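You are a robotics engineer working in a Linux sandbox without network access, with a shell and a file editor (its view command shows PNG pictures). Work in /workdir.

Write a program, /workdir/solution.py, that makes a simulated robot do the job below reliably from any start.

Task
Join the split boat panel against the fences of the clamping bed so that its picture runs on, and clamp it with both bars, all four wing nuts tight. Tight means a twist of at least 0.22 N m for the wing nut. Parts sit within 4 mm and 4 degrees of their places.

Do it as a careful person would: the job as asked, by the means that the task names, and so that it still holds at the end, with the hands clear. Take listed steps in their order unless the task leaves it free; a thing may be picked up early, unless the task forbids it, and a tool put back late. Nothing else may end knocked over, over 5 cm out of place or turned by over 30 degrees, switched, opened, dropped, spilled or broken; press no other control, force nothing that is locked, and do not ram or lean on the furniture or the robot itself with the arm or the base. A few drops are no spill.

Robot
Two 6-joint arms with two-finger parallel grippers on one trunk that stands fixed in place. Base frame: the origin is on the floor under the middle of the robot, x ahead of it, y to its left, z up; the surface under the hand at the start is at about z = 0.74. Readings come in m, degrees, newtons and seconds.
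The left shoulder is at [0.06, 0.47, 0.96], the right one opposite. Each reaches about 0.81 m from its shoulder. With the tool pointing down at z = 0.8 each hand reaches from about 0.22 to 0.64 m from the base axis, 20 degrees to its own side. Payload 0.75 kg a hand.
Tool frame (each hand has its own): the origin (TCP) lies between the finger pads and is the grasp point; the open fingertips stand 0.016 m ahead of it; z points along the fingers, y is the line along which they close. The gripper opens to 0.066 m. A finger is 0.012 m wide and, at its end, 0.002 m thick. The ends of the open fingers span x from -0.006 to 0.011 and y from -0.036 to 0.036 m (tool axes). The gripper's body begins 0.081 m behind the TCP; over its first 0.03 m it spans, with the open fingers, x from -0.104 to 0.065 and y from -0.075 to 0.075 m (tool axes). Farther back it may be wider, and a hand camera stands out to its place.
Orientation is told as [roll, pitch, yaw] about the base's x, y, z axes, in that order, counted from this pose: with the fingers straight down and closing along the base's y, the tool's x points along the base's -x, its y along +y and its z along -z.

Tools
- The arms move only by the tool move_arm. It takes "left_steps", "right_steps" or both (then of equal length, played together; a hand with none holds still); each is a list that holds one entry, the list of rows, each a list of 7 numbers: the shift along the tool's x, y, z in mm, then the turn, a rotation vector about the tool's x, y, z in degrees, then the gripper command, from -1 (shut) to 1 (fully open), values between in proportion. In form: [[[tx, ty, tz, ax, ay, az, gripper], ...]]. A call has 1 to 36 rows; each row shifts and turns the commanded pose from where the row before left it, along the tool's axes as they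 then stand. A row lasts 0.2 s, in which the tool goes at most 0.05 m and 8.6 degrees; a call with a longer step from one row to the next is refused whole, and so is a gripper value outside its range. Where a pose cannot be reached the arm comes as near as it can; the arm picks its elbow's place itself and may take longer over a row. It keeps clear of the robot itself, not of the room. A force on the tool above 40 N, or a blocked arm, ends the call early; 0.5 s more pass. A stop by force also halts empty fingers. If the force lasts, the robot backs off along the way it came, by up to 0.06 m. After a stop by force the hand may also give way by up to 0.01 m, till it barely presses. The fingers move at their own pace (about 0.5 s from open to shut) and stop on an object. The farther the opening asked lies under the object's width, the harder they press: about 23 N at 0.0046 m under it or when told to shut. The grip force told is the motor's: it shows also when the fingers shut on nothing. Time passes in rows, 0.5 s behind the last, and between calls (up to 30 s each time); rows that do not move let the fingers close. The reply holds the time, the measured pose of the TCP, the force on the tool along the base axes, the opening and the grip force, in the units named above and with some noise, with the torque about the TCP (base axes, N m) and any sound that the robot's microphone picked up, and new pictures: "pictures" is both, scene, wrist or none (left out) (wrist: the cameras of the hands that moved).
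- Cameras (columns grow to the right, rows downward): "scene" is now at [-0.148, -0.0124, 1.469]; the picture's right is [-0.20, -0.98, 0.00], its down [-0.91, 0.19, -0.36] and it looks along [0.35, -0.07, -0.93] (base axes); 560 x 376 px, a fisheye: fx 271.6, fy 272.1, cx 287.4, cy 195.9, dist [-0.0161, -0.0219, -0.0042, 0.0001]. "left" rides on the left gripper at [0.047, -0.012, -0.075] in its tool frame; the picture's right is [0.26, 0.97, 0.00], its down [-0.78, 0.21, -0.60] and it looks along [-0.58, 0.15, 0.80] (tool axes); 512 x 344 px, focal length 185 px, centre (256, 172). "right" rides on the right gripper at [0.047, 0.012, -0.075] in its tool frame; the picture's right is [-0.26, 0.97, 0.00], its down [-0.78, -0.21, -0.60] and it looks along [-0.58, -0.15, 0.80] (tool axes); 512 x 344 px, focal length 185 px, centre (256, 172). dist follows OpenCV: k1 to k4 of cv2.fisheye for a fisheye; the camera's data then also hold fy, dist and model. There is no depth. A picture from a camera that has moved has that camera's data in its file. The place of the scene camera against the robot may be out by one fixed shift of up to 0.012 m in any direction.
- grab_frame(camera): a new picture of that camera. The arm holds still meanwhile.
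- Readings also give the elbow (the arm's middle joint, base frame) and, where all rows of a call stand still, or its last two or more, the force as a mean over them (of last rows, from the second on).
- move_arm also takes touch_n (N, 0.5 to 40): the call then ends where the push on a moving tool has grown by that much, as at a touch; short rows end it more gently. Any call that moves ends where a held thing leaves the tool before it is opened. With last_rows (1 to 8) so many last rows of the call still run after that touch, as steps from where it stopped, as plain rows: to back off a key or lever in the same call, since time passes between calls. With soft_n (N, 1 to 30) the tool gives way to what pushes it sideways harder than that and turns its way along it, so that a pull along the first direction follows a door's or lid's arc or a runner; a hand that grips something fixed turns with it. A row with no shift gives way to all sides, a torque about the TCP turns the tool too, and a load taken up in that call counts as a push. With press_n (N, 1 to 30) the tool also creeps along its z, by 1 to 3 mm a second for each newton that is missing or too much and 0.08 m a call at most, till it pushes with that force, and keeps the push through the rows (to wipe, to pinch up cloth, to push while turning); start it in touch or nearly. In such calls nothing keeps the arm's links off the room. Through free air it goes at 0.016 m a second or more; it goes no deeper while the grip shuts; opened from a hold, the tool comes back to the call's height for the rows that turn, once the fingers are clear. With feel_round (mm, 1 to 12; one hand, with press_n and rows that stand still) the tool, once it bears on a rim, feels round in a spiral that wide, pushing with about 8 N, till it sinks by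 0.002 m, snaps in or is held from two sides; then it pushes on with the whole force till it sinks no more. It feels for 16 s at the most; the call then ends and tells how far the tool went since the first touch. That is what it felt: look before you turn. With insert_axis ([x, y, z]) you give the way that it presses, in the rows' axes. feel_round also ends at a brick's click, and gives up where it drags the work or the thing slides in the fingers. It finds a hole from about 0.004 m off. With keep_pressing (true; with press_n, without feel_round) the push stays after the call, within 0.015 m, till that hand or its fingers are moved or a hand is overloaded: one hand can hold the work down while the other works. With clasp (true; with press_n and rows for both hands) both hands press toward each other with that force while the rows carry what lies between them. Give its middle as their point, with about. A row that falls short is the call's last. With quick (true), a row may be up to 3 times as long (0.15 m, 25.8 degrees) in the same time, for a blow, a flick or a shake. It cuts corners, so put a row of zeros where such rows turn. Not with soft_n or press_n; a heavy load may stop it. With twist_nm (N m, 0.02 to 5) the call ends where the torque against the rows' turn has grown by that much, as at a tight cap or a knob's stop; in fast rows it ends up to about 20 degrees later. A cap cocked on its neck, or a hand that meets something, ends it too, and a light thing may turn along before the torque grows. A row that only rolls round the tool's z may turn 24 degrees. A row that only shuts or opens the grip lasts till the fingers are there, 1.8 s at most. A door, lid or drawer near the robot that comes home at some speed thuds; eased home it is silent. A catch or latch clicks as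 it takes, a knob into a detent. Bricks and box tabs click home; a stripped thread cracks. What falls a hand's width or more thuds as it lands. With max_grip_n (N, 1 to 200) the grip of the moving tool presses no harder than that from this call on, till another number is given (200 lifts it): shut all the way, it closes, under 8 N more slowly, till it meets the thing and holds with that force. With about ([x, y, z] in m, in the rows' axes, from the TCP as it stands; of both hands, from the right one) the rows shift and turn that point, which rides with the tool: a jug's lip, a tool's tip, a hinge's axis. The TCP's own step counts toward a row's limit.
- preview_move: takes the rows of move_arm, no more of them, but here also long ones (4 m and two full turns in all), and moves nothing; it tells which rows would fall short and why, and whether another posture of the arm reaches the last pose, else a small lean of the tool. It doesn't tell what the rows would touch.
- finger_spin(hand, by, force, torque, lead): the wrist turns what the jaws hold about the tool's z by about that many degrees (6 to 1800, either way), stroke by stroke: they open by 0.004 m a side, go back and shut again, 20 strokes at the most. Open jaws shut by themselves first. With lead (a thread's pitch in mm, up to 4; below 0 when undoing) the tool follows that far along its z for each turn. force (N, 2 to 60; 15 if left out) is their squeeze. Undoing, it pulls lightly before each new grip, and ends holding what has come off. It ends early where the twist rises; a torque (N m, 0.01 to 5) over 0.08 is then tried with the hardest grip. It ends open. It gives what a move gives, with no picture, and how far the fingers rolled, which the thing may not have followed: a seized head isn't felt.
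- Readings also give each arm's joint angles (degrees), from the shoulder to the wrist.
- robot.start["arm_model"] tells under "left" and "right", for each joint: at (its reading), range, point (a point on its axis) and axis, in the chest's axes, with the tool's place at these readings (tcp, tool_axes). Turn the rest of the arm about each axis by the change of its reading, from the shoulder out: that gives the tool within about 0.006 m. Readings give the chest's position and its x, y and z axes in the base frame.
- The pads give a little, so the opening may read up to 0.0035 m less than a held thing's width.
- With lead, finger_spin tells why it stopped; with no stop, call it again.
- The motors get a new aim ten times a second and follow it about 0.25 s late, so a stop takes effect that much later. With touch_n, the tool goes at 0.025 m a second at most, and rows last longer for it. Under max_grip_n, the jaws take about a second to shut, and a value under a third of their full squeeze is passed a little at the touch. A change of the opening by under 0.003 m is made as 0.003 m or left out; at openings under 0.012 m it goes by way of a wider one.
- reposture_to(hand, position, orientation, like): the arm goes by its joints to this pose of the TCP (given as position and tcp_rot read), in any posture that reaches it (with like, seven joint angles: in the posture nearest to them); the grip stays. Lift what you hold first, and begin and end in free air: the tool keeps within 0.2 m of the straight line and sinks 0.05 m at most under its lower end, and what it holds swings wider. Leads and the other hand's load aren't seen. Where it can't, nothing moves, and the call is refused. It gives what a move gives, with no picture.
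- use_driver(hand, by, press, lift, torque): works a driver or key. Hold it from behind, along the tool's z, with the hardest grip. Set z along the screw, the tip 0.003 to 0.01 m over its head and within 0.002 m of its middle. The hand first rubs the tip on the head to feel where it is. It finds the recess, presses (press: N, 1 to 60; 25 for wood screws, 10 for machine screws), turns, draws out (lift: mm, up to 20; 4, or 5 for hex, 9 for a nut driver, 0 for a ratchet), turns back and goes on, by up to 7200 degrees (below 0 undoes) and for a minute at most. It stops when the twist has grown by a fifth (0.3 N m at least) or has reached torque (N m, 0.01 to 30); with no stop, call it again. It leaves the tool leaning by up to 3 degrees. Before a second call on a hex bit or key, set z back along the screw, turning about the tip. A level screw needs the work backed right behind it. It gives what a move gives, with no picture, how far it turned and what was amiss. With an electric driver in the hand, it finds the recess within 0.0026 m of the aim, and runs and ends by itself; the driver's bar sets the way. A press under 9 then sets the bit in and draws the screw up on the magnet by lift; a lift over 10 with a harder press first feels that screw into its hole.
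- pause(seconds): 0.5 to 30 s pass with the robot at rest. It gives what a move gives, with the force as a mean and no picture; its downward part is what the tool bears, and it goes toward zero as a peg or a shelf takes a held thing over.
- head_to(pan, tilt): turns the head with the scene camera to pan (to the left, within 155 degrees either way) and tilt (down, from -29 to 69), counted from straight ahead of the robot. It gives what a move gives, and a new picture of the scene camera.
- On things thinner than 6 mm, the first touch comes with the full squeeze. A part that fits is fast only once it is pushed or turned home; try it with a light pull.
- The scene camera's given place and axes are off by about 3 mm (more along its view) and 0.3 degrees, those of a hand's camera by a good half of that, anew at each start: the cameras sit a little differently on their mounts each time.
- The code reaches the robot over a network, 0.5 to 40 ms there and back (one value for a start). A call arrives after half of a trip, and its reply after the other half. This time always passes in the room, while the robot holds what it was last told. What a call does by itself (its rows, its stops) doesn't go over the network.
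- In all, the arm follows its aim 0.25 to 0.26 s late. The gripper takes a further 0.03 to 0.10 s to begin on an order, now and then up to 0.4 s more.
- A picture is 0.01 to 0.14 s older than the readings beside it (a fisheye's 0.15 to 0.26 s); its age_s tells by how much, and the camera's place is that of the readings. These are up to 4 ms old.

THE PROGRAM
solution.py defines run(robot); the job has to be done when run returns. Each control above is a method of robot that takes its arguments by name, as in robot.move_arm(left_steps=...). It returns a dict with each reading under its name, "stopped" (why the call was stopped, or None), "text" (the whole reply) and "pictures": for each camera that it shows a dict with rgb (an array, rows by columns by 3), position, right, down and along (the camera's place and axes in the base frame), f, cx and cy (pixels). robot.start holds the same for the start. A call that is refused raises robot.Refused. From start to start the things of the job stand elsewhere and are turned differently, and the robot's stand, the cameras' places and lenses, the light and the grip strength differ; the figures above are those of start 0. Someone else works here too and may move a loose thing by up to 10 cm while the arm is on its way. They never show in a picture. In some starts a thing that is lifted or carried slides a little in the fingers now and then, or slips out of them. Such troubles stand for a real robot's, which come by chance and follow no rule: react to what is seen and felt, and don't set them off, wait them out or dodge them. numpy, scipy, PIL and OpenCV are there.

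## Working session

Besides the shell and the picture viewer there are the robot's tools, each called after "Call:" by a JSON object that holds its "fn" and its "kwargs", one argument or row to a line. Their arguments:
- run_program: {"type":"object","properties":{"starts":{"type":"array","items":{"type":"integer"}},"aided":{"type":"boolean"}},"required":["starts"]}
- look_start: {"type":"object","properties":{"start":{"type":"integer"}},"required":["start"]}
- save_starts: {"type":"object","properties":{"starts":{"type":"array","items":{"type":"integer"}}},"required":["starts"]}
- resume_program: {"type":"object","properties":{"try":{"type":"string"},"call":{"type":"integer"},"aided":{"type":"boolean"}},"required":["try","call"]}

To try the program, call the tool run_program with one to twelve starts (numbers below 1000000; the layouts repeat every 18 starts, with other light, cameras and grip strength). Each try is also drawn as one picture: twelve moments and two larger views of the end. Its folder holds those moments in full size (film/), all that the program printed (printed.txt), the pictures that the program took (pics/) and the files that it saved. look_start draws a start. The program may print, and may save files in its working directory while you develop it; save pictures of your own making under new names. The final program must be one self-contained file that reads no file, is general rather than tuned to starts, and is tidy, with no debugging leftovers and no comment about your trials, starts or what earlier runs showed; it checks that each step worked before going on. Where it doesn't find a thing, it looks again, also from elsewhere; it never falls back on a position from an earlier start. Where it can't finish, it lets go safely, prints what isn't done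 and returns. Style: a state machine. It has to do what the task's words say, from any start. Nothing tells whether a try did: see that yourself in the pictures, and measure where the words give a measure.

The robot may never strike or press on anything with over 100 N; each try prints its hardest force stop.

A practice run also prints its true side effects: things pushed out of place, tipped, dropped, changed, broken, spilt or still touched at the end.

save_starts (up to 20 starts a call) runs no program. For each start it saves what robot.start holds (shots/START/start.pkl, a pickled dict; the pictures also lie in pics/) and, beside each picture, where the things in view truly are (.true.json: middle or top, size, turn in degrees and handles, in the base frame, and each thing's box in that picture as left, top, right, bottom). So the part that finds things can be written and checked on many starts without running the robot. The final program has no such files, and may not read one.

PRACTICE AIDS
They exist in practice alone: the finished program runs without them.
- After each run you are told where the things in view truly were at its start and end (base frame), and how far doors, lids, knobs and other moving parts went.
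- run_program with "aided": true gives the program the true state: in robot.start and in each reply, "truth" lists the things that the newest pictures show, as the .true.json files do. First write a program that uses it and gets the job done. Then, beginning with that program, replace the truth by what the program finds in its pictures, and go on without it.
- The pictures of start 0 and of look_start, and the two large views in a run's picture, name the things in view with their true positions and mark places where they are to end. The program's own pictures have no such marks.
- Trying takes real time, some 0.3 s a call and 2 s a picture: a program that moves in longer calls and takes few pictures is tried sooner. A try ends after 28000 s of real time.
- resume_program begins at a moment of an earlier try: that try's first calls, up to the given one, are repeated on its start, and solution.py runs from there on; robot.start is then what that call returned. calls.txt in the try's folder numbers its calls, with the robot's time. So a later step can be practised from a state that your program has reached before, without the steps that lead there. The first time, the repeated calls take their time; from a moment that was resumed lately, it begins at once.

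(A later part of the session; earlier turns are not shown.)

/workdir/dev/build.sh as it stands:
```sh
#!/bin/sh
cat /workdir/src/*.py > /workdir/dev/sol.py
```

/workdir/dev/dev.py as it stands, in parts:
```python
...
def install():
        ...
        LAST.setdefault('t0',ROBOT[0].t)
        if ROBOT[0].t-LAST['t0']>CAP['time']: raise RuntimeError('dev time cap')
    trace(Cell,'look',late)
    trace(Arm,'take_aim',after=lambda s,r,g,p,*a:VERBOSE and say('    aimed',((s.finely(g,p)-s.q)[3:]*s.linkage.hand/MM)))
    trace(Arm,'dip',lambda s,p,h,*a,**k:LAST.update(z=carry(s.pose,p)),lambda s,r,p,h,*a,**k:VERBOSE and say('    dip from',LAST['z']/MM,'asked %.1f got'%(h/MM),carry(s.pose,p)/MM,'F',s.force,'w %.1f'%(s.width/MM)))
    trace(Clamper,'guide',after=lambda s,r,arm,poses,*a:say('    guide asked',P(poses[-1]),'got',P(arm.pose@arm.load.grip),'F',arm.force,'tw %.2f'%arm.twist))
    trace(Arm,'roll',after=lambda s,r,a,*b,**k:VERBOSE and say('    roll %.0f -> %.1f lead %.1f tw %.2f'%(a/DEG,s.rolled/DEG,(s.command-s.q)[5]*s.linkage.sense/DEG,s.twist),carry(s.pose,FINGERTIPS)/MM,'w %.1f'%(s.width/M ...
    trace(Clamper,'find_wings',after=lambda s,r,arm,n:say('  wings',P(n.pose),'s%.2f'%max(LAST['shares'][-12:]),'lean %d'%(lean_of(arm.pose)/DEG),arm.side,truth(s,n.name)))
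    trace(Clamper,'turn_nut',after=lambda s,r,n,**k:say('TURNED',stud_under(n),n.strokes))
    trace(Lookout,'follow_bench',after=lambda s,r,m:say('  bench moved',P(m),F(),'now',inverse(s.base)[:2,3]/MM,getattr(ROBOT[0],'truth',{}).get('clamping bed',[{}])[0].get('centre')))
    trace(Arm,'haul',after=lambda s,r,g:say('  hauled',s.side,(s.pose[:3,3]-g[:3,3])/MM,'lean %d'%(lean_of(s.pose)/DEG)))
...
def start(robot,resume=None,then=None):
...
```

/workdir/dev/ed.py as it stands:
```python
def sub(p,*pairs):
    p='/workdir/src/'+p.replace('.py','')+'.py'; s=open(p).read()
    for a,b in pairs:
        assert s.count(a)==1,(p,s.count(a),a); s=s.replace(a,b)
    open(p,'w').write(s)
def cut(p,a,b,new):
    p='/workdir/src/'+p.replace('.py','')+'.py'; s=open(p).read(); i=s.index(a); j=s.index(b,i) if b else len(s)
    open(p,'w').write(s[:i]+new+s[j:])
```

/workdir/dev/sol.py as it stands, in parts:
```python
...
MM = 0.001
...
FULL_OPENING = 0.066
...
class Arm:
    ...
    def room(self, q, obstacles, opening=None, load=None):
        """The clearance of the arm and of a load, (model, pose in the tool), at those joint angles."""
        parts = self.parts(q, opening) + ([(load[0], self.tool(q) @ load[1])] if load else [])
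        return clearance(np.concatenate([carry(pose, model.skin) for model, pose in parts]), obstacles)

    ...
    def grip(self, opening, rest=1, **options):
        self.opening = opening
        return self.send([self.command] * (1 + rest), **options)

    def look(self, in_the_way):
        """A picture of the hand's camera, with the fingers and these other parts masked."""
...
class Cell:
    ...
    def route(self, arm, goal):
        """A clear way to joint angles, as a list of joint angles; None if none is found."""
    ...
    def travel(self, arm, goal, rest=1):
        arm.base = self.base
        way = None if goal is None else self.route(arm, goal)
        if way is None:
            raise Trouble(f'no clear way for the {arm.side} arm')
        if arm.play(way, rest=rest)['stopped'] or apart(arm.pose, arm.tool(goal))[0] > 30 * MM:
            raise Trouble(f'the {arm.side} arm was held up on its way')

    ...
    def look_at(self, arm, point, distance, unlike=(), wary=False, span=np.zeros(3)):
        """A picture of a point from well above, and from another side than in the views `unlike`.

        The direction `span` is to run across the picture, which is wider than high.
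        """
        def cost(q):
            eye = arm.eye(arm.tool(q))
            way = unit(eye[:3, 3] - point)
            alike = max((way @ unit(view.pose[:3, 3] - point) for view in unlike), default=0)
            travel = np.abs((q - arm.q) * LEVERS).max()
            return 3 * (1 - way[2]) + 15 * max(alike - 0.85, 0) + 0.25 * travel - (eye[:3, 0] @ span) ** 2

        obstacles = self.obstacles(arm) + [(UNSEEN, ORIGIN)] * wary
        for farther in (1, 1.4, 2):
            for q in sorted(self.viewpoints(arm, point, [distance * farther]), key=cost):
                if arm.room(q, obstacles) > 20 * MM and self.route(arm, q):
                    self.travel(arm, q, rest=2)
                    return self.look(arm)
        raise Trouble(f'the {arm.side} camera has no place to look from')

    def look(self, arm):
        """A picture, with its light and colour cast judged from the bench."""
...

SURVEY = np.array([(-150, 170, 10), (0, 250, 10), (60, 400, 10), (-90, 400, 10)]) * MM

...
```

View /workdir/v/a.png

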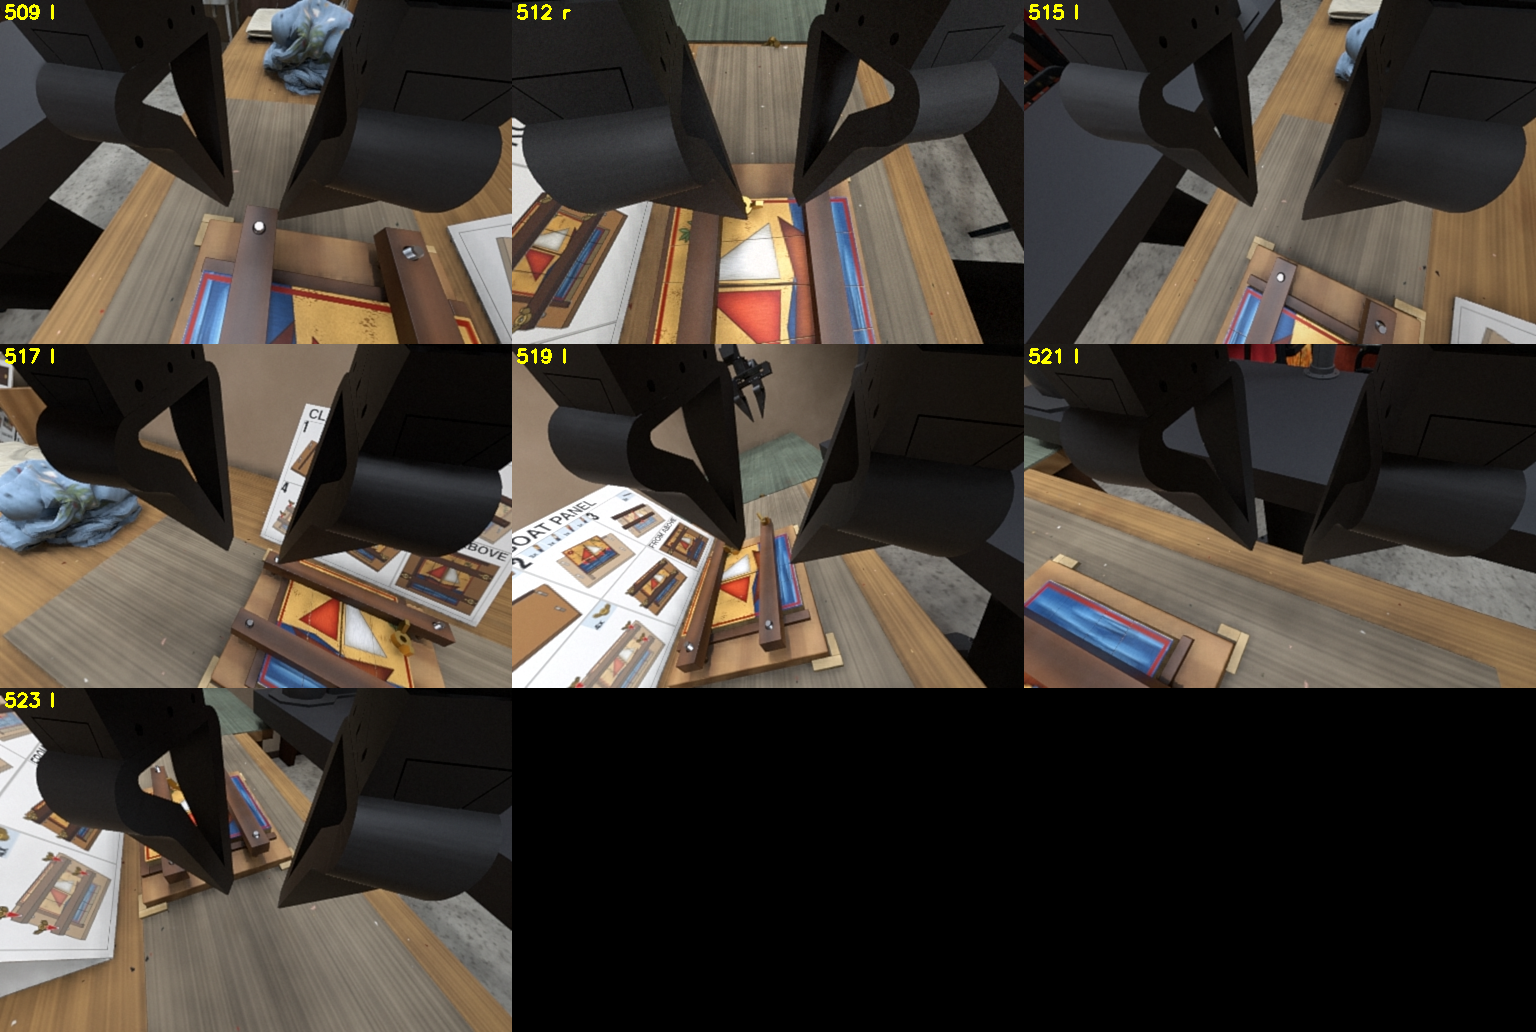

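```bash
cd /workdir/dev; python3 - <<'EOF'
from ed import *
sub('50_cell',('''                if arm.room(q, obstacles) > 20 * MM and self.route(arm, q):
                    self.travel(arm, q, rest=2)
                    return self.look(arm)
''','''                if arm.room(q, obstacles, FULL_OPENING) > 20 * MM and self.route(arm, q):
                    self.travel(arm, q, rest=2)
                    if arm.opening < FULL_OPENING:
                        arm.grip(FULL_OPENING)
                    return self.look(arm)
'''))
sub('55_keep',("SURVEY = np.array([(-150, 170, 10),","SURVEY = np.array([(0, 60, 40), (-150, 170, 10),"))
EOF
sh build.sh; rm -rf ../src_bak4; cp -r ../src ../src_bak4; cat > ../solution.py <<'EOF'
import sys; sys.path.insert(0,'/workdir/dev'); import dev
def run(robot): dev.start(robot)
EOF
python3 -c "import dev"; cat sm.sh; cat lg.sh
```

```text
# summary of runs: sh dev/sm.sh 031 042
for n in $(seq -f %03g $1 ${2:-$1}); do for d in /workdir/runs/${n}_*; do s=${d##*start}; echo "== ${d##*/} L$((s%18)) $(tail -1 $d/out.txt) T=$(grep -c TURNED $d/out.txt)"; grep -A1 'Trouble:' $d/out.txt | grep -v '^--' | grep -v '^sol' | awk '/^Trouble/{t=$0;next} {print "  ",$1,$2,t}' | cut -c1-150; grep 'Error\|END\|Not done\|joined and' $d/out.txt | grep -v raise| cut -c1-200; done; done
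# sh dev/lg.sh RUN a b [width]
awk -v a=$2 -v b=$3 '{n=($1=="#")?$2:$1} n+0>0{c=n+0} c>=a&&c<=b' /workdir/runs/$1/out.txt | grep -v ' roll [-]*[12][0-9][0-9] ' | uniq | sed 's/; the commanded pose.*//; s/  */ /g' | cut -c1-${4:-190}
```

Call:
{"fn": "run_program", "kwargs": {
  "starts": [74,78],
  "aided": true
}}

```text
start 74: the program ran to its end; ended at 632 s after 347 calls; force stops 0; side effects: none; picture: runs/040_start74/film.png
truly, at the start (base frame, m): sun piece middle [0.573, -0.347, 0.762], turned -173.0 degrees; red sail piece middle [0.478, 0.266, 0.762], turned -90.0 degrees; white sail piece middle [0.478, -0.15, 0.762], turned -90.0 degrees; sprig piece middle [0.478, 0.352, 0.762], turned -90.0 degrees; clamping bar middle [0.301, 0.331, 0.762], turned 98.0 degrees; clamping bar middle [0.318, -0.105, 0.762], turned -90.0 degrees; wing nut middle [0.482, 0.44, 0.761], turned -90.0 degrees; wing nut middle [0.473, -0.318, 0.761], turned 123.0 degrees; wing nut middle [0.397, 0.462, 0.752], turned 1.0 degrees; wing nut middle [0.413, -0.31, 0.764], turned -90.0 degrees; clamping bed middle [0.473, 0.055, 0.786], turned -90.0 degrees; clamp work board middle [0.443, 0.055, 0.749], turned -90.0 degrees; blue work t-shirt middle [0.482, 0.602, 0.784], its own corners (two of the hem, then the upper outer ends) [[0.576, 0.61, 0.744], [0.472, 0.583, 0.742], [0.563, 0.731, 0.752], [0.551, 0.543, 0.741]], the middle of its top edge [0.372, 0.634, 0.744], 12% lying open; clamp leaflet middle [0.737, 0.005, 0.873], turned -90.0 degrees
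truly, at the end (base frame, m): sun piece middle [0.473, 0.115, 0.782], turned -90.0 degrees; red sail piece middle [0.474, 0.078, 0.782], turned -90.0 degrees; white sail piece middle [0.474, 0.035, 0.782], turned -90.0 degrees; sprig piece middle [0.474, -0.005, 0.782], turned -90.0 degrees; clamping bar middle [0.42, 0.056, 0.802], turned 90.0 degrees; clamping bar middle [0.529, 0.055, 0.802], turned -90.0 degrees; wing nut middle [0.419, 0.17, 0.826], turned 80.0 degrees; wing nut middle [0.473, -0.318, 0.761], turned 122.0 degrees; wing nut middle [0.397, 0.463, 0.752], turned 1.0 degrees; wing nut middle [0.413, -0.31, 0.764], turned -90.0 degrees; clamping bed middle [0.474, 0.055, 0.786], turned -90.0 degrees; clamp work board middle [0.444, 0.055, 0.749], turned -90.0 degrees; clamp leaflet middle [0.737, 0.005, 0.873], turned -90.0 degrees; blue work t-shirt middle [0.482, 0.602, 0.784], its own corners (two of the hem, then the upper outer ends) [[0.576, 0.61, 0.744], [0.472, 0.583, 0.742], [0.563, 0.731, 0.752], [0.551, 0.543, 0.741]], the middle of its top edge [0.372, 0.634, 0.744], 12% lying open

start 78: the program ran to its end; ended at 1195 s after 629 calls; force stops 0; side effects: none; picture: runs/040_start78/film.png
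truly, at the start (base frame, m): sun piece middle [0.528, -0.334, 0.762], turned -90.0 degrees; red sail piece middle [0.497, 0.172, 0.762], turned -99.0 degrees; white sail piece middle [0.528, -0.25, 0.762], turned -90.0 degrees; sprig piece middle [0.528, 0.252, 0.762], turned -90.0 degrees; clamping bar middle [0.333, 0.159, 0.76], turned 104.0 degrees; clamping bar middle [0.368, -0.205, 0.762], turned -90.0 degrees; wing nut middle [0.571, 0.379, 0.748], turned 111.0 degrees; wing nut middle [0.531, -0.44, 0.761], turned -123.0 degrees; wing nut middle [0.468, 0.364, 0.75], turned -12.0 degrees; wing nut middle [0.43, -0.452, 0.75], turned -157.0 degrees; clamp work board middle [0.493, -0.045, 0.749], turned -90.0 degrees; clamping bed middle [0.523, -0.045, 0.786], turned -90.0 degrees; blue work t-shirt middle [0.532, 0.502, 0.784], its own corners (two of the hem, then the upper outer ends) [[0.626, 0.51, 0.744], [0.522, 0.483, 0.742], [0.613, 0.631, 0.752], [0.601, 0.443, 0.741]], the middle of its top edge [0.422, 0.534, 0.744], 12% lying open
truly, at the end (base frame, m): sun piece middle [0.521, 0.015, 0.782], turned -90.0 degrees; red sail piece middle [0.522, -0.022, 0.782], turned -90.0 degrees; white sail piece middle [0.522, -0.066, 0.782], turned -90.0 degrees; sprig piece middle [0.522, -0.105, 0.782], turned -90.0 degrees; clamping bar middle [0.468, -0.046, 0.802], turned 90.0 degrees; clamping bar middle [0.577, -0.047, 0.802], turned 90.0 degrees; wing nut middle [0.571, 0.379, 0.748], turned 111.0 degrees; wing nut middle [0.531, -0.441, 0.761], turned -123.0 degrees; wing nut middle [0.468, 0.364, 0.75], turned -12.0 degrees; wing nut middle [0.43, -0.452, 0.75], turned -158.0 degrees; blue work t-shirt middle [0.532, 0.502, 0.784], its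 own corners (two of the hem, then the upper outer ends) [[0.626, 0.51, 0.744], [0.522, 0.483, 0.742], [0.613, 0.631, 0.752], [0.601, 0.443, 0.741]], the middle of its top edge [0.422, 0.534, 0.744], 12% lying open
```

```bash
cd /workdir; n=$(ls runs | tail -1 | cut -c1-3); sh dev/sm.sh ${n#0} | cut -c1-200
```

```text
== 040_start74 L2 real 1232 cpu 98 T=0
TypeError: install.<locals>.<lambda>() takes 3 positional arguments but 4 were given
== 040_start78 L6 real 2323 cpu 286 T=0
   210 386 Trouble: the clamping bar is not where it was.
   228 446 Trouble: the clamping bar is not where it was.
   246 512 Trouble: the clamping bar is not where it was.
   264 571 Trouble: the clamping bar is not where it was.
   282 632 Trouble: the clamping bar is not where it was.
   300 696 Trouble: the clamping bar is not where it was.
   543 1023 Trouble: the sun piece is not where it was.
   629 1195 Trouble: the sun piece is not to be seen.
RuntimeError: dev cap
```

```bash
cd /workdir; sed -i "s/after=lambda s,r,n,\*\*k:say('TURNED'/after=lambda s,r,n,*a,**k:say('TURNED'/" dev/dev.py; sh dev/lg.sh 040_start78 195 232 230 | grep -v "settle\|register"; echo ......; sh dev/lg.sh 040_start78 300 575 200 | grep -v "settle\|register\| roll\|aimed\|fits"
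```

```text
 199 349 by right lean 15
 202 353 track sun piece (-0.7,64.6,30.0|-0.0/0.0) s0.61 n146 TRUE (-1,61,30|-90/0)
 202 353 track red sail piece (-0.0,22.3,30.0|0.1/0.0) s0.60 n132 TRUE (0,24,30|-90/0)
 202 353 track white sail piece (0.4,-20.1,30.0|0.1/0.0) s0.56 n120 TRUE (0,-19,30|-90/0)
 202 353 track sprig piece (-0.2,-60.8,30.0|-0.4/0.0) s0.63 n106 TRUE (0,-59,30|-90/0)
 202 353 plan clamping bar (-156.1,-160.1,9.7|89.8/2.0) 4.4 r w26 10>9 (-55.0,0.0,79.0|-90.0/0.0)
 202 353 plan clamping bar (-191.7,202.8,9.3|103.7/12.2) 5.6 l w26 28>29 (-55.0,0.0,79.0|-90.0/0.0)
 208 371 fits (-192.7,201.3,8.1|103.5/12.7) s0.76 w1.16 (-178.9,144.1,11.0|103.5/11.6) s0.50 w0.69
 208 371 identify cla(-192.7,201.3,8.1|103.5/12.7)
 208 371 plan clamping bar (-156.1,-160.1,9.7|89.8/2.0) 4.4 r w26 10>9 (-55.0,0.0,79.0|-90.0/0.0)
 208 371 plan clamping bar (-192.7,201.3,8.1|103.5/12.7) 5.6 l w26 29>29 (-55.0,0.0,79.0|-90.0/0.0)
Trouble: the clamping bar is not where it was.
 210 386 recover s0.31 n116
 213 395 bench moved (0.6,0.0,0.4|-0.1/0.2) s0.42 n154 now [529.75 -44.04] [0.524, -0.044, 0.786]
 221 407 fits (-193.7,200.8,8.2|103.6/12.9) s0.73 w1.10 (-179.2,140.9,11.3|103.6/12.3) s0.47 w0.64
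 221 407 identify cla(-193.7,200.8,8.2|103.6/12.9)
 221 407 plan clamping bar (-156.1,-160.1,9.7|89.8/2.0) 4.4 r w26 10>9 (-55.0,0.0,79.0|-90.0/0.0)
 221 407 plan clamping bar (-193.7,200.8,8.2|103.6/12.9) 5.6 r w26 29>29 (-55.0,0.0,79.0|90.0/0.0)
 226 429 fits (-194.3,200.4,8.4|103.8/12.2) s0.61 w0.95 (-194.4,200.5,8.6|103.8/11.4) s0.53 w0.86
 226 429 identify cla(-194.3,200.4,8.4|103.8/12.2)
 226 429 plan clamping bar (-156.1,-160.1,9.7|89.8/2.0) 4.4 r w26 10>9 (-55.0,0.0,79.0|-90.0/0.0)
 226 429 plan clamping bar (-194.3,200.4,8.4|103.8/12.2) 5.6 l w26 29>29 (-55.0,0.0,79.0|-90.0/0.0)
Trouble: the clamping bar is not where it was.
 228 446 recover s0.23 n86
 231 453 bench moved (-0.2,0.1,0.2|0.1/0.2) s0.61 n250 now [529.51 -43.9 ] [0.524, -0.044, 0.786]
......
 300 696 recover s0.25 n96
 303 703 bench moved (-0.0,0.1,0.1|-0.0/0.2) s0.62 n252 now [529.46 -44.09] [0.524, -0.044, 0.786]
 311 715 identify cla(-193.2,201.2,8.1|103.5/13.0)
 311 715 plan clamping bar (-156.1,-160.1,9.7|89.8/2.0) 4.4 r w26 10>9 (-55.0,0.0,79.0|-90.0/0.0)
 311 715 plan clamping bar (-193.2,201.2,8.1|103.5/13.0) 5.9 r w26 29>29 (-55.0,0.0,79.0|90.0/0.0)
 316 741 identify cla(-193.8,200.8,8.7|103.7/11.2)
 316 741 plan clamping bar (-156.1,-160.1,9.7|89.8/2.0) 4.4 r w26 10>9 (-55.0,0.0,79.0|-90.0/0.0)
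 316 741 plan clamping bar (-193.8,200.8,8.7|103.7/11.2) 6.2 r w26 28>29 (-55.0,0.0,79.0|90.0/0.0)
 319 761 track clamping bar (-190.4,204.3,9.3|103.6/11.0) s0.38 n92 TRUE (-191,203,8|104/13) (-156,-161,10|-90/0)
 326 770 grip change [-1.7 0.18 4.13 -0.2 1.04 0.19] s0.16 n41 w 25.0 (-59.3,-3.4,94.7|89.2/1.4) TRUE (-59,-4,95|89/1) (-156,-161,10|-90/0)
 332 776 grip change [ 0.5 0.11 -0.31 -0.11 -0.67 -0.26] s0.50 n243 w 25.0 (-54.3,0.7,86.5|90.2/0.8) TRUE (-54,0,86|90/1) (-156,-161,10|-90/0)
 337 782 dip from [-53.92 1.35 76.33] asked 63.0 got [-57.34 -0.04 66.37] F [-3.3 -3.1 6.3] w 25.3
 341 786 dip from [-56.96 0.44 63.86] asked 60.0 got [-56.86 0.34 63.66] F [-7.1 -5.6 4.1] w 25.3
 343 786 grip change [-0.61 -0.12 1.07 -0.69 -0.09 0.18] s0.55 n256 w 25.3 (-57.0,0.4,72.3|89.4/1.6) TRUE (-57,-1,73|90/3) (-156,-161,10|-90/0)
 347 793 dip from [-57.13 -0.76 58.65] asked 60.0 got [-57.36 -0.21 58.21] F [ 5.9 4.3 -5.3] w 25.3
 349 793 grip change [ 1.39 -0.02 -0.19 -0.56 -3.45 -0.09] s0.49 n238 w 25.3 (-55.6,1.0,69.9|89.3/5.4) TRUE (-56,0,69|89/5) (-155,-160,10|-90/0)
 353 801 dip from [-56.28 -0.06 61.85] asked 60.0 got [-56.78 0.03 61.04] F [-3.2 -3.1 2.2] w 25.3
 355 801 grip change [-0.88 -0.71 2.11 -0.58 1.07 0.67] s0.52 n259 w 25.3 (-57.3,1.2,68.7|88.2/4.1) TRUE (-57,1,70|89/6) (-155,-160,10|-90/0)
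 356 804 guide asked (-55.0,0.0,91.0|90.0/0.0) got (-54.7,3.1,91.0|89.7/0.1) F [14.2 11.6 -5.5] tw 0.00
 361 806 grip change [-0.17 0.3 0.05 -0.03 0.12 0.02] s0.52 n264 w 25.3 (-55.6,-1.0,85.0|90.1/0.3) TRUE (-56,-2,87|91/2) (-155,-160,10|-90/0)
 366 812 dip from [-52.22 0.16 76.65] asked 63.0 got [-55.17 0.06 65.94] F [-11.6 -8.3 1.4] w 25.3
 370 817 dip from [-55.38 0.07 65.44] asked 60.0 got [-55.18 -0.23 64.74] F [4.1 2.4 3.2] w 25.3
 372 817 grip change [ 0.27 -0.11 -0.76 0.26 -0.31 -0.18] s0.53 n260 w 25.3 (-55.0,-0.1,75.0|90.4/0.2) TRUE (-55,-1,76|91/1) (-155,-160,10|-90/0)
 373 819 guide asked (-55.0,0.0,91.0|90.0/0.0) got (-55.7,1.4,92.2|90.5/0.7) F [ 1.5 1.9 -7.3] tw -0.05
 378 822 grip change [-0.73 0.16 1.24 0.07 0.14 -0.1 ] s0.51 n256 w 25.3 (-57.3,-0.2,81.9|90.4/0.3) TRUE (-57,-1,84|91/1) (-155,-160,10|-90/0)
 383 827 dip from [-55.22 0.5 71.43] asked 63.0 got [-56.55 0.76 66.87] F [-1.7 -2. 3. ] w 25.3
 387 832 dip from [-55.29 0.23 63.26] asked 60.0 got [-56.03 0.19 60.11] F [-1.3 -2.5 3. ] w 25.3
 389 832 grip change [ 0.55 -0.18 -1.03 0.11 -0.63 -0.04] s0.52 n254 w 25.3 (-55.7,-0.1,71.1|90.0/1.6) TRUE (-56,-1,72|90/2) (-155,-160,10|-90/0)
 390 834 guide asked (-55.0,0.0,50.0|90.0/0.0) got (-54.0,1.3,51.5|89.9/0.2) F [3.2 1.3 4.1] tw -0.08
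 391 835 dip from [-54.02 1.36 41.51] asked 38.0 got [-54.55 1.67 39.5 ] F [1.1 0.9 5.4] w 25.3
 391 835 let go (-54.5,1.6,49.5|89.8/0.5)
 397 843 track sun piece (-1.0,64.5,30.0|0.1/0.0) s0.71 n118 TRUE (-1,61,30|-90/0)
 397 843 track red sail piece (0.1,22.1,30.0|0.1/0.0) s0.62 n160 TRUE (0,24,30|-90/0)
 397 843 track white sail piece (0.7,-20.4,30.0|0.7/0.0) s0.59 n138 TRUE (0,-19,30|-90/0)
 397 843 track sprig piece (0.3,-60.9,30.0|0.2/0.0) s0.70 n149 TRUE (0,-58,30|-90/0)
 399 845 track clamping bar (-54.6,0.3,49.8|90.4/0.6) s0.79 n203 TRUE (-55,1,50|90/0) (-155,-160,10|-90/0)
 403 855 identify cla(-155.1,-159.7,11.1|90.0/0.4)
 403 855 plan clamping bar (-155.1,-159.7,11.1|90.0/0.4) 7.3 r w26 40>40 (54.5,-0.0,79.0|-90.0/3.0)
 405 870 track clamping bar (-155.0,-159.7,12.4|89.9/0.5) s0.72 n197 TRUE (-55,1,50|90/0) (-155,-160,10|-90/0)
 412 883 grip change [-1.15 0.84 3.34 -0.25 1.73 0.79] s0.28 n83 w 25.3 (54.3,-1.2,87.4|-91.3/2.1) TRUE (-55,1,50|90/0) (52,-2,83|90/3)
 419 890 grip change [-1.73 -0.69 1.57 0.28 -1.86 -0.87] s0.52 n200 w 25.0 (54.4,-0.1,80.9|-89.3/3.8) TRUE (-55,1,50|90/0) (53,0,81|91/4)
 424 895 dip from [54.93 0.31 68.68] asked 63.0 got [53.87 0.46 66.73] F [-0.3 -1.7 2.6] w 25.0
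 428 900 dip from [53.57 -0.04 64.15] asked 60.0 got [53.52 -0.05 64.13] F [-7.6 -5.5 3.9] w 25.3
 430 900 grip change [-0.49 0.29 -0.09 -0.23 -1.31 0.3 ] s0.56 n216 w 25.3 (53.0,0.4,74.0|-90.8/4.5) TRUE (-55,1,50|90/0) (52,0,73|89/4)
 434 907 dip from [52.26 0.67 59.8 ] asked 60.0 got [52.31 0.66 59.78] F [-16.2 -8.8 1.4] w 25.3
 436 907 grip change [ 1.55 0.01 1.37 -0.3 -2.73 0.34] s0.49 n234 w 25.3 (52.1,2.7,68.7|-91.2/6.7) TRUE (-55,0,50|90/0) (51,1,68|89/6)
 440 915 dip from [50.96 1.19 57.56] asked 60.0 got [51.8 1.47 60.1 ] F [23.3 12.7 -5.9] w 25.3
 442 915 grip change [-0.23 -0.41 1.82 -0.77 -0.39 0.58] s0.50 n242 w 25.3 (51.9,2.8,68.1|-92.3/7.1) TRUE (-55,0,50|90/0) (51,1,70|88/7)
 443 918 guide asked (54.5,-0.0,91.0|-90.0/3.0) got (53.0,1.5,90.6|-90.1/3.2) F [15.4 8.9 -5.8] tw -0.03
 446 918 grip change [-1.6 -0.02 -1.02 0.31 0.34 0.25] s0.47 n238 w 25.3 (53.7,-0.6,86.4|-89.8/3.0) TRUE (-55,0,50|90/0) (53,-1,87|90/3)
 451 924 dip from [56.67 0.11 74.98] asked 63.0 got [54.08 -0.33 65.41] F [-20.8 -9.8 2.2] w 25.3
 455 929 dip from [54.41 -0.45 63.08] asked 60.0 got [54.2 -0.27 62.36] F [-17.8 -7.5 0. ] w 25.3
 457 929 grip change [ 2.02 0.63 -1.85 0.3 -1.49 -0.73] s0.55 n217 w 25.3 (54.5,-0.2,74.6|-89.7/2.8) TRUE (-54,0,50|90/0) (54,-1,73|90/3)
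 461 936 dip from [54.85 -0.98 61.82] asked 60.0 got [54.8 -0.97 61.57] F [13.5 6.2 1.3] w 25.3
 463 936 grip change [ 3.08 0.37 3.1 0.03 -0.75 0.35] s0.53 n201 w 25.3 (54.6,3.6,71.7|-89.7/3.2) TRUE (-54,0,50|90/0) (54,-1,70|90/3)
 467 945 dip from [55.23 2.24 62.58] asked 60.0 got [55.1 2.12 62.31] F [-2.8 -2.5 1.8] w 25.3
 469 945 grip change [-1.43 -0.13 -2.85 -0.4 -0.5 0.21] s0.55 n203 w 25.3 (55.3,0.3,73.0|-90.0/3.5) TRUE (-54,1,50|90/0) (54,-1,71|90/3)
 470 947 guide asked (54.5,-0.0,91.0|-90.0/3.0) got (56.7,0.4,90.8|-90.5/3.4) F [20.5 11.6 -6.5] tw 0.02
 474 949 grip change [ 0.16 -0.01 -0.4 0.32 -2.74 -0.65] s0.51 n184 w 25.3 (54.5,0.4,83.3|-89.6/4.7) TRUE (-54,1,50|90/0) (53,0,80|90/5)
 479 955 dip from [56.32 0.73 79.19] asked 63.0 got [53.87 -0.5 69.03] F [-17.3 -9. 4.2] w 25.3
 483 960 dip from [55.24 -0.05 66.06] asked 60.0 got [55.29 0.04 66.15] F [1.2 0.7 3.7] w 25.3
 485 960 grip change [-0.71 -0.11 0.46 0.32 -0.97 -0.2 ] s0.58 n208 w 25.3 (54.3,0.4,74.8|-90.1/5.2) TRUE (-54,1,50|90/0) (53,0,72|90/5)
 489 966 dip from [54.81 -0.15 62.67] asked 60.0 got [54.83 -0.15 62.57] F [-5.6 -2.3 2.5] w 25.3
 491 966 grip change [ 0.07 0.07 -0.01 -0.02 -1.92 0.24] s0.56 n197 w 25.3 (54.5,0.5,72.2|-90.2/6.5) TRUE (-54,1,50|90/0) (53,0,70|90/6)
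 495 975 dip from [54.11 -0.58 60.93] asked 60.0 got [54.11 -0.58 60.93] F [1.1 1.3 2.4] w 25.3
 497 975 grip change [ 0.86 -0.01 1.39 -0.62 -0.58 0.67] s0.48 n215 w 25.3 (53.9,1.7,70.1|-91.1/7.0) TRUE (-54,1,50|90/0) (53,0,68|89/6)
 498 977 guide asked (54.5,-0.0,91.0|-90.0/3.0) got (54.3,-0.9,89.4|-90.3/3.2) F [21.6 10.7 -6.8] tw 0.01
 501 978 grip change [ 0.17 0.41 -0.46 0.05 -1.36 -0.16] s0.55 n200 w 25.3 (55.0,-0.8,84.9|-90.0/3.5) TRUE (-54,1,50|90/0) (54,-2,82|90/4)
 506 984 dip from [58.23 1.82 78.7 ] asked 63.0 got [57.61 1.7 70.82] F [-3.3 -1.9 2.9] w 25.3
 510 989 dip from [56.05 0.83 65.37] asked 60.0 got [56.82 0.54 64.97] F [-6.8 -3.6 2.6] w 25.3
 512 989 grip change [-0.21 -0.22 -0.18 0.45 0.77 -0.56] s0.55 n202 w 25.3 (56.2,0.9,75.2|-89.6/3.5) TRUE (-54,1,50|90/0) (55,0,72|90/4)
 513 991 guide asked (54.5,-0.0,91.0|-90.0/3.0) got (56.2,-0.2,91.9|-90.1/3.3) F [20.2 9.1 -7.9] tw -0.05
 518 994 grip change [-0.54 -0.41 -0. 0.09 -0.11 0.03] s0.56 n203 w 25.3 (54.4,-1.4,83.5|-89.8/3.1) TRUE (-54,1,50|90/0) (53,-2,81|90/4)
 523 1000 dip from [55.16 -0.93 73.55] asked 63.0 got [54.84 -0.43 68.08] F [-11.9 -4.5 6.5] w 25.3
 527 1004 dip from [55.01 -0.7 64.49] asked 60.0 got [55.01 -0.6 64.39] F [10.1 6. 3.4] w 25.3
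 529 1004 grip change [ 0.22 0.46 0.28 0.35 -1.24 -0.46] s0.61 n223 w 25.3 (54.7,-0.0,73.7|-89.7/3.0) TRUE (-54,1,50|90/0) (53,-1,71|90/3)
 533 1011 dip from [55.2 -1.31 61.76] asked 60.0 got [55.56 -1.33 61.75] F [-7.5 -0.8 2.6] w 25.3
 535 1011 grip change [ 0.38 -0.35 0.87 0.15 0.02 -0.06] s0.59 n213 w 25.3 (55.0,-0.1,71.5|-89.7/2.9) TRUE (-54,0,50|90/0) (53,-1,69|90/3)
 536 1014 guide asked (55.0,0.0,50.0|-90.0/0.0) got (56.2,0.2,52.2|-90.3/0.1) F [-19.8 -8.8 6.1] tw -0.00
 537 1015 dip from [56.2 0.24 42.18] asked 38.0 got [56.22 0.37 42.3 ] F [-9.5 -3.1 4.7] w 25.3
 537 1015 let go (56.2,0.4,52.3|-90.2/0.1)
Trouble: the sun piece is not where it was.
 543 1023 recover s0.52 n12
 545 1025 bench moved (0.3,-0.6,-0.4|0.2/0.4) s0.62 n204 now [527.12 -46.35] [0.522, -0.046, 0.786]
 552 1039 identify sun?
 573 1079 identify sun?
```

```bash
cd /workdir; wc -l src/*.py; cat src/90_job.py
```

```text
   115 src/00_head.py
   125 src/10_solids.py
   143 src/20_things.py
   170 src/30_vision.py
    60 src/32_search.py
   156 src/34_find.py
   295 src/40_arm.py
   223 src/50_cell.py
   138 src/55_keep.py
   192 src/60_plan.py
   130 src/65_hands.py
   220 src/70_clamp.py
   266 src/90_job.py
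  2233 total
# ------------------------------------------------------------------------------------- the job

MOST_TROUBLES = 25
BAR_SEATS = (NEAR * MM, FAR * MM)
MOST_DRAW, LEAST_BED_DISTANCE = 0.15, 0.425     # for the board to stay on the table and clear of the robot


def piece_error(piece):
    """A piece's shift from its place and its turn from there."""
    home = PIECES[piece.name][1]
    return piece.pose[:3, 3] - home[:3, 3], to_six(inverse(home) @ piece.pose)[3:]


def is_joined(piece):
    """Whether a piece is home.  One that has often been pushed and measured may be a little farther off."""
    offset, turned = piece_error(piece)
    limit = min(1.9 + 0.3 * piece.checks, 3.3)
    return np.linalg.norm(offset) < limit * MM and np.linalg.norm(turned) < 0.8 * limit * DEG


def is_in_lane(piece):
    """Whether a piece lies on the bed where pushing will bring it home."""
    offset, turned = piece_error(piece)
    return -30 * MM < offset[0] < 14 * MM and -40 * MM < offset[1] < 3 * MM and abs(offset[2]) < 5 * MM \
        and abs(turned[0]) < 3 * DEG and abs(turned[1]) < 4 * DEG and abs(turned[2]) < 10 * DEG


def is_on_studs(bar, x):
    return bar.known and np.linalg.norm(bar.pose[:2, 3] - (x, 0)) < 4 * MM and abs(bar.pose[0, 0]) < 0.03 \
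        and bar.pose[2, 3] < (STUD_TOP + 5) * MM


class Job:
    """The state machine.  Each state is a method that does one step and returns the next state."""

    def __init__(self, robot):
        self.pieces = [Thing(name, model) for name, (model, _) in PIECES.items()]
        self.bars = [Thing('clamping bar', BAR) for _ in BAR_SEATS]
        self.nuts = [Thing('wing nut', NUT) for _ in STUDS]
        self.hands = Clamper(robot, self.pieces + self.bars + self.nuts)
        self.thing, self.goals, self.pushes, self.troubles = None, [], 0, 0
        self.bed_distance = None    # as it was found
        self.state, self.failed = self.get_ready, None

    def run(self):
        while self.state:
            try:
                self.state = self.state()
            except (Trouble, self.hands.robot.Refused) as trouble:
                print(f'Trouble: {trouble}.')
                self.troubles += 1
                self.failed, self.state = self.state, self.recover if self.troubles < MOST_TROUBLES + 4 else self.report

    def get_ready(self):
        self.hands.find_bench()
        self.hands.survey(self.hands.things, self.hands.calibrate())
        self.bed_distance = self.hands.bed_distance
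        return self.choose

    def choose(self):
        """Pick the next step from what is known."""
        if self.troubles >= MOST_TROUBLES:
            return self.next_for_board() or self.finish
        return self.next_for_pieces() or self.next_for_bars() or self.next_for_nuts(NEAR) \
            or self.next_for_nuts(FAR) or self.next_for_board() or self.finish

    def next_for_pieces(self):
        for self.thing in self.pieces:
            if not self.thing.known:
                return self.search
            if not is_joined(self.thing):
                return self.push_piece if is_in_lane(self.thing) and self.pushes < 6 else self.lay_piece
            if not self.thing.close:
                return self.check_pieces
        return None

    def next_for_bars(self):
        loose = [bar for bar in self.bars if not any(is_on_studs(bar, x) for x in BAR_SEATS)]
        for x in BAR_SEATS:
            for self.thing in self.bars:
                if is_on_studs(self.thing, x):
                    break
            else:
                if x > 0 and self.should_draw(FAR):
                    return self.draw_board
                self.goals = [([level(x, 0, STUD_TOP * MM, yaw * DEG) @ turn(0, tilt * DEG) @ shift(*-UNDERSIDE)],
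                               (tilt / 5) ** 2) for yaw in (90, -90) for tilt in range(-18, 19, 3)]
                return self.pick(loose, self.lay_bar)
            if not self.thing.close:
                return self.check_bar
        return None

    def next_for_nuts(self, x):
        """A bar's two nuts are put on and run down, and then turned tight by turns, each of them twice."""
        pair = [nut for nut in self.nuts if stud_under(nut) and stud_under(nut)[0] == x]
        if len(pair) == 2 and all(nut.seatings > 1 for nut in pair):
            return None
        if self.should_draw(x):
            return self.draw_board
        if len(pair) == 1 and pair[0].strokes < FREE_STROKES and not pair[0].seatings:
            self.thing = pair[0]
            return self.spin_nut
        for _, y in STUDS[:2]:
            if (x, y) not in map(stud_under, pair):
                self.goals = [(level(x * MM, y * MM, STUD_TOP * MM, yaw * DEG - FIRST_TURN), 0) for yaw in range(0, 360, 15)]
                loose = [nut for nut in self.nuts if not stud_under(nut)]
                return self.pick([nut for nut in loose if nut.known and nut.pose[1, 3] * y > 0] or loose, self.put_nut)
        self.thing, mate = sorted(pair, key=lambda nut: (nut.seatings, nut.tight, nut.strokes))
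        return self.tighten_nut if mate.seatings else self.run_nut_down

    def next_for_board(self):
        return self.return_board if abs(self.bed_distance - self.hands.bed_distance) > 20 * MM else None

    def room_to_draw(self):
        """How much nearer the work board may come."""
        return self.hands.bed_distance - max(self.bed_distance - MOST_DRAW, LEAST_BED_DISTANCE)

    def should_draw(self, x):
        """Whether the studs at x are too far off to work on, and the board is free to come nearer."""
        in_the_way = any(bar.pose[0, 3] < BOARD.low[0] + BAR_WIDTH * MM for bar in self.bars if bar.known)
        return not in_the_way and self.room_to_draw() > 15 * MM and self.hands.overreach(x, 11 * DEG) > 0

    def near_bar(self):
        return next(bar for bar in self.bars if is_on_studs(bar, NEAR * MM))

    def pick(self, things, state):
        """Of like things, go on with one that is in the board's way, else with the easiest to bring to the goals."""
        def cost(thing):
            if not thing.known:
                return 1e3
            return self.hands.plan(thing, self.goals)[0] + thing.troubles - 20 * (thing.pose[0, 3] < BOARD.low[0])

        self.thing = min(things, key=cost) if len(things) > 1 else things[0]
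        return self.search if not self.thing.known else state if self.thing.close else self.inspect

    def search(self):
        self.hands.search(self.thing)
        return self.choose

    def inspect(self):
        self.hands.inspect(self.thing, 0.15 if self.thing.model is NUT else 0.22)
        return self.choose

    def fetch(self):
        """Take the thing up.  Returns the transfer if it goes to a goal; a relay is finished here."""
        _, steps = self.hands.plan(self.thing, self.goals)
        if not steps:
            raise Trouble(f'neither arm can bring the {self.thing.name} to its place')
        step = steps[0]
        self.hands.take(step.arm, self.thing, step.hold)
        if step.rest is None:
            return step
        self.hands.bring(step.arm, shift(z=HOVER) @ step.release)
        self.hands.set_down(step.arm, step.release, step.rest)
        return None

    def lay_piece(self):
        home = PIECES[self.thing.name][1]
        self.goals = [([shift(-6 * MM, -gap * MM) @ home], gap / 30) for gap in (14, 20, 27)]
        if step := self.fetch():
            self.hands.bring(step.arm, shift(z=HOVER) @ step.release)
            self.hands.set_down(step.arm, step.release, step.release, 8 * MM * X)
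            self.pushes = self.thing.checks = 0
        return self.choose

    def push_piece(self):
        piece, (offset, turned) = self.thing, piece_error(self.thing)
        outline = piece.model.solids[0].rings[0] * (1, 1, 0)
        self.pushes += 1
        if offset[0] > 2 * MM and self.pushes > 1:
            self.hands.push(piece, outline[2:].mean(0), -X, offset[0] + 3 * MM, 0)
        elif -offset[0] > max(2 * MM, 0.4 * -offset[1]) or (-offset[0] > -offset[1] and abs(turned[2]) < 1 * DEG):
            self.hands.push(piece, outline[:2].mean(0), X, -offset[0], (1 + self.pushes) * MM)
        else:
            self.hands.push(piece, outline[1:3].mean(0), Y, -offset[1], (1 + self.pushes) * MM)
        return self.check_pieces

    def check_pieces(self):
        laid = [piece for piece in self.pieces if piece.known and is_in_lane(piece) or piece is self.thing]
        for piece in laid:
            piece.pose = level(*piece.pose[:2, 3], PIECES[piece.name][1][2, 3], heading(piece.pose[:3, 0]))
            piece.checks += 1
        self.hands.check(laid, (4, 4, 0.15), (0.2, 0.1, 3))
        return self.choose

    def lay_bar(self):
        if step := self.fetch():
            self.hands.lay_on_studs(step.arm, step.release)
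            self.unsettle()
        return self.choose

    def check_bar(self):
        self.hands.check([self.thing], (2, 2, 6), (2, 3, 1))
        return self.choose

    def put_nut(self):
        if step := self.fetch():
            self.hands.start_nut(step.arm, step.release)
        return self.choose

    def spin_nut(self):
        """A bar's first nut is run down to just over it."""
        self.hands.turn_nut(self.thing, FREE_STROKES)
        return self.choose

    def run_nut_down(self):
        """The second nut levers the bar up against the first, so it is turned back till the bar lies flat."""
        self.hands.turn_nut(self.thing, slack=75 * DEG)
        return self.choose

    def tighten_nut(self):
        self.hands.turn_nut(self.thing)
        return self.choose

    def draw_board(self):
        """Draw the work nearer, so that the hands can stand upright over the far studs."""
        self.hands.slide_board(self.near_bar(), -min(self.hands.overreach(FAR, 5 * DEG), self.room_to_draw()))
        self.unsettle()
        return self.choose

    def return_board(self):
        self.hands.slide_board(self.near_bar(), self.bed_distance - 4 * MM - self.hands.bed_distance)
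        return self.choose

    def unsettle(self):
        """The loose things have to be looked at again."""
        clamped = any(nut.tight for nut in self.nuts)
        for thing in self.nuts if clamped else self.nuts + self.pieces:
            thing.close = False

    def recover(self):
        """After a trouble: empty the hands, bring them clear, and doubt what was believed."""
        hands = self.hands
        for arm in hands.arms:
            if thing := arm.load:
                hands.placed()
                if arm.width < 4 * MM:
                    arm.load = None
                elif self.failed == self.recover or not hands.put_aside(arm):
                    hands.put_down(arm)
                thing.known = False
            if arm.room(arm.q, hands.obstacles(arm)) < 12 * MM:
                hands.withdraw(arm)
        if self.bed_distance is None:
            return self.get_ready if self.troubles < MOST_TROUBLES else self.report
        self.thing.close, self.thing.troubles = False, self.thing.troubles + 1
        if self.failed != self.recover:
            hands.check_bench()
        return self.choose if self.thing.known or self.troubles >= MOST_TROUBLES else self.search

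    def finish(self):
        for arm in self.hands.arms:
            self.hands.park(arm)
        return self.report

    def report(self):
        lacks = [f'the {piece.name} is not joined' for piece in self.pieces if not (piece.known and is_joined(piece))]
        lacks += ['a bar is not on its studs' for x in BAR_SEATS if not any(is_on_studs(bar, x) for bar in self.bars)]
        lacks += ['a wing nut is not tight' for nut in self.nuts if not (stud_under(nut) and nut.tight)]
        if self.bed_distance and self.next_for_board():
            lacks.append('the work board is not back in its place')
        print('Not done: ' + '; '.join(lacks) + '.' if lacks else 'The panel is joined and clamped.')


def run(robot):
    Job(robot).run()
```

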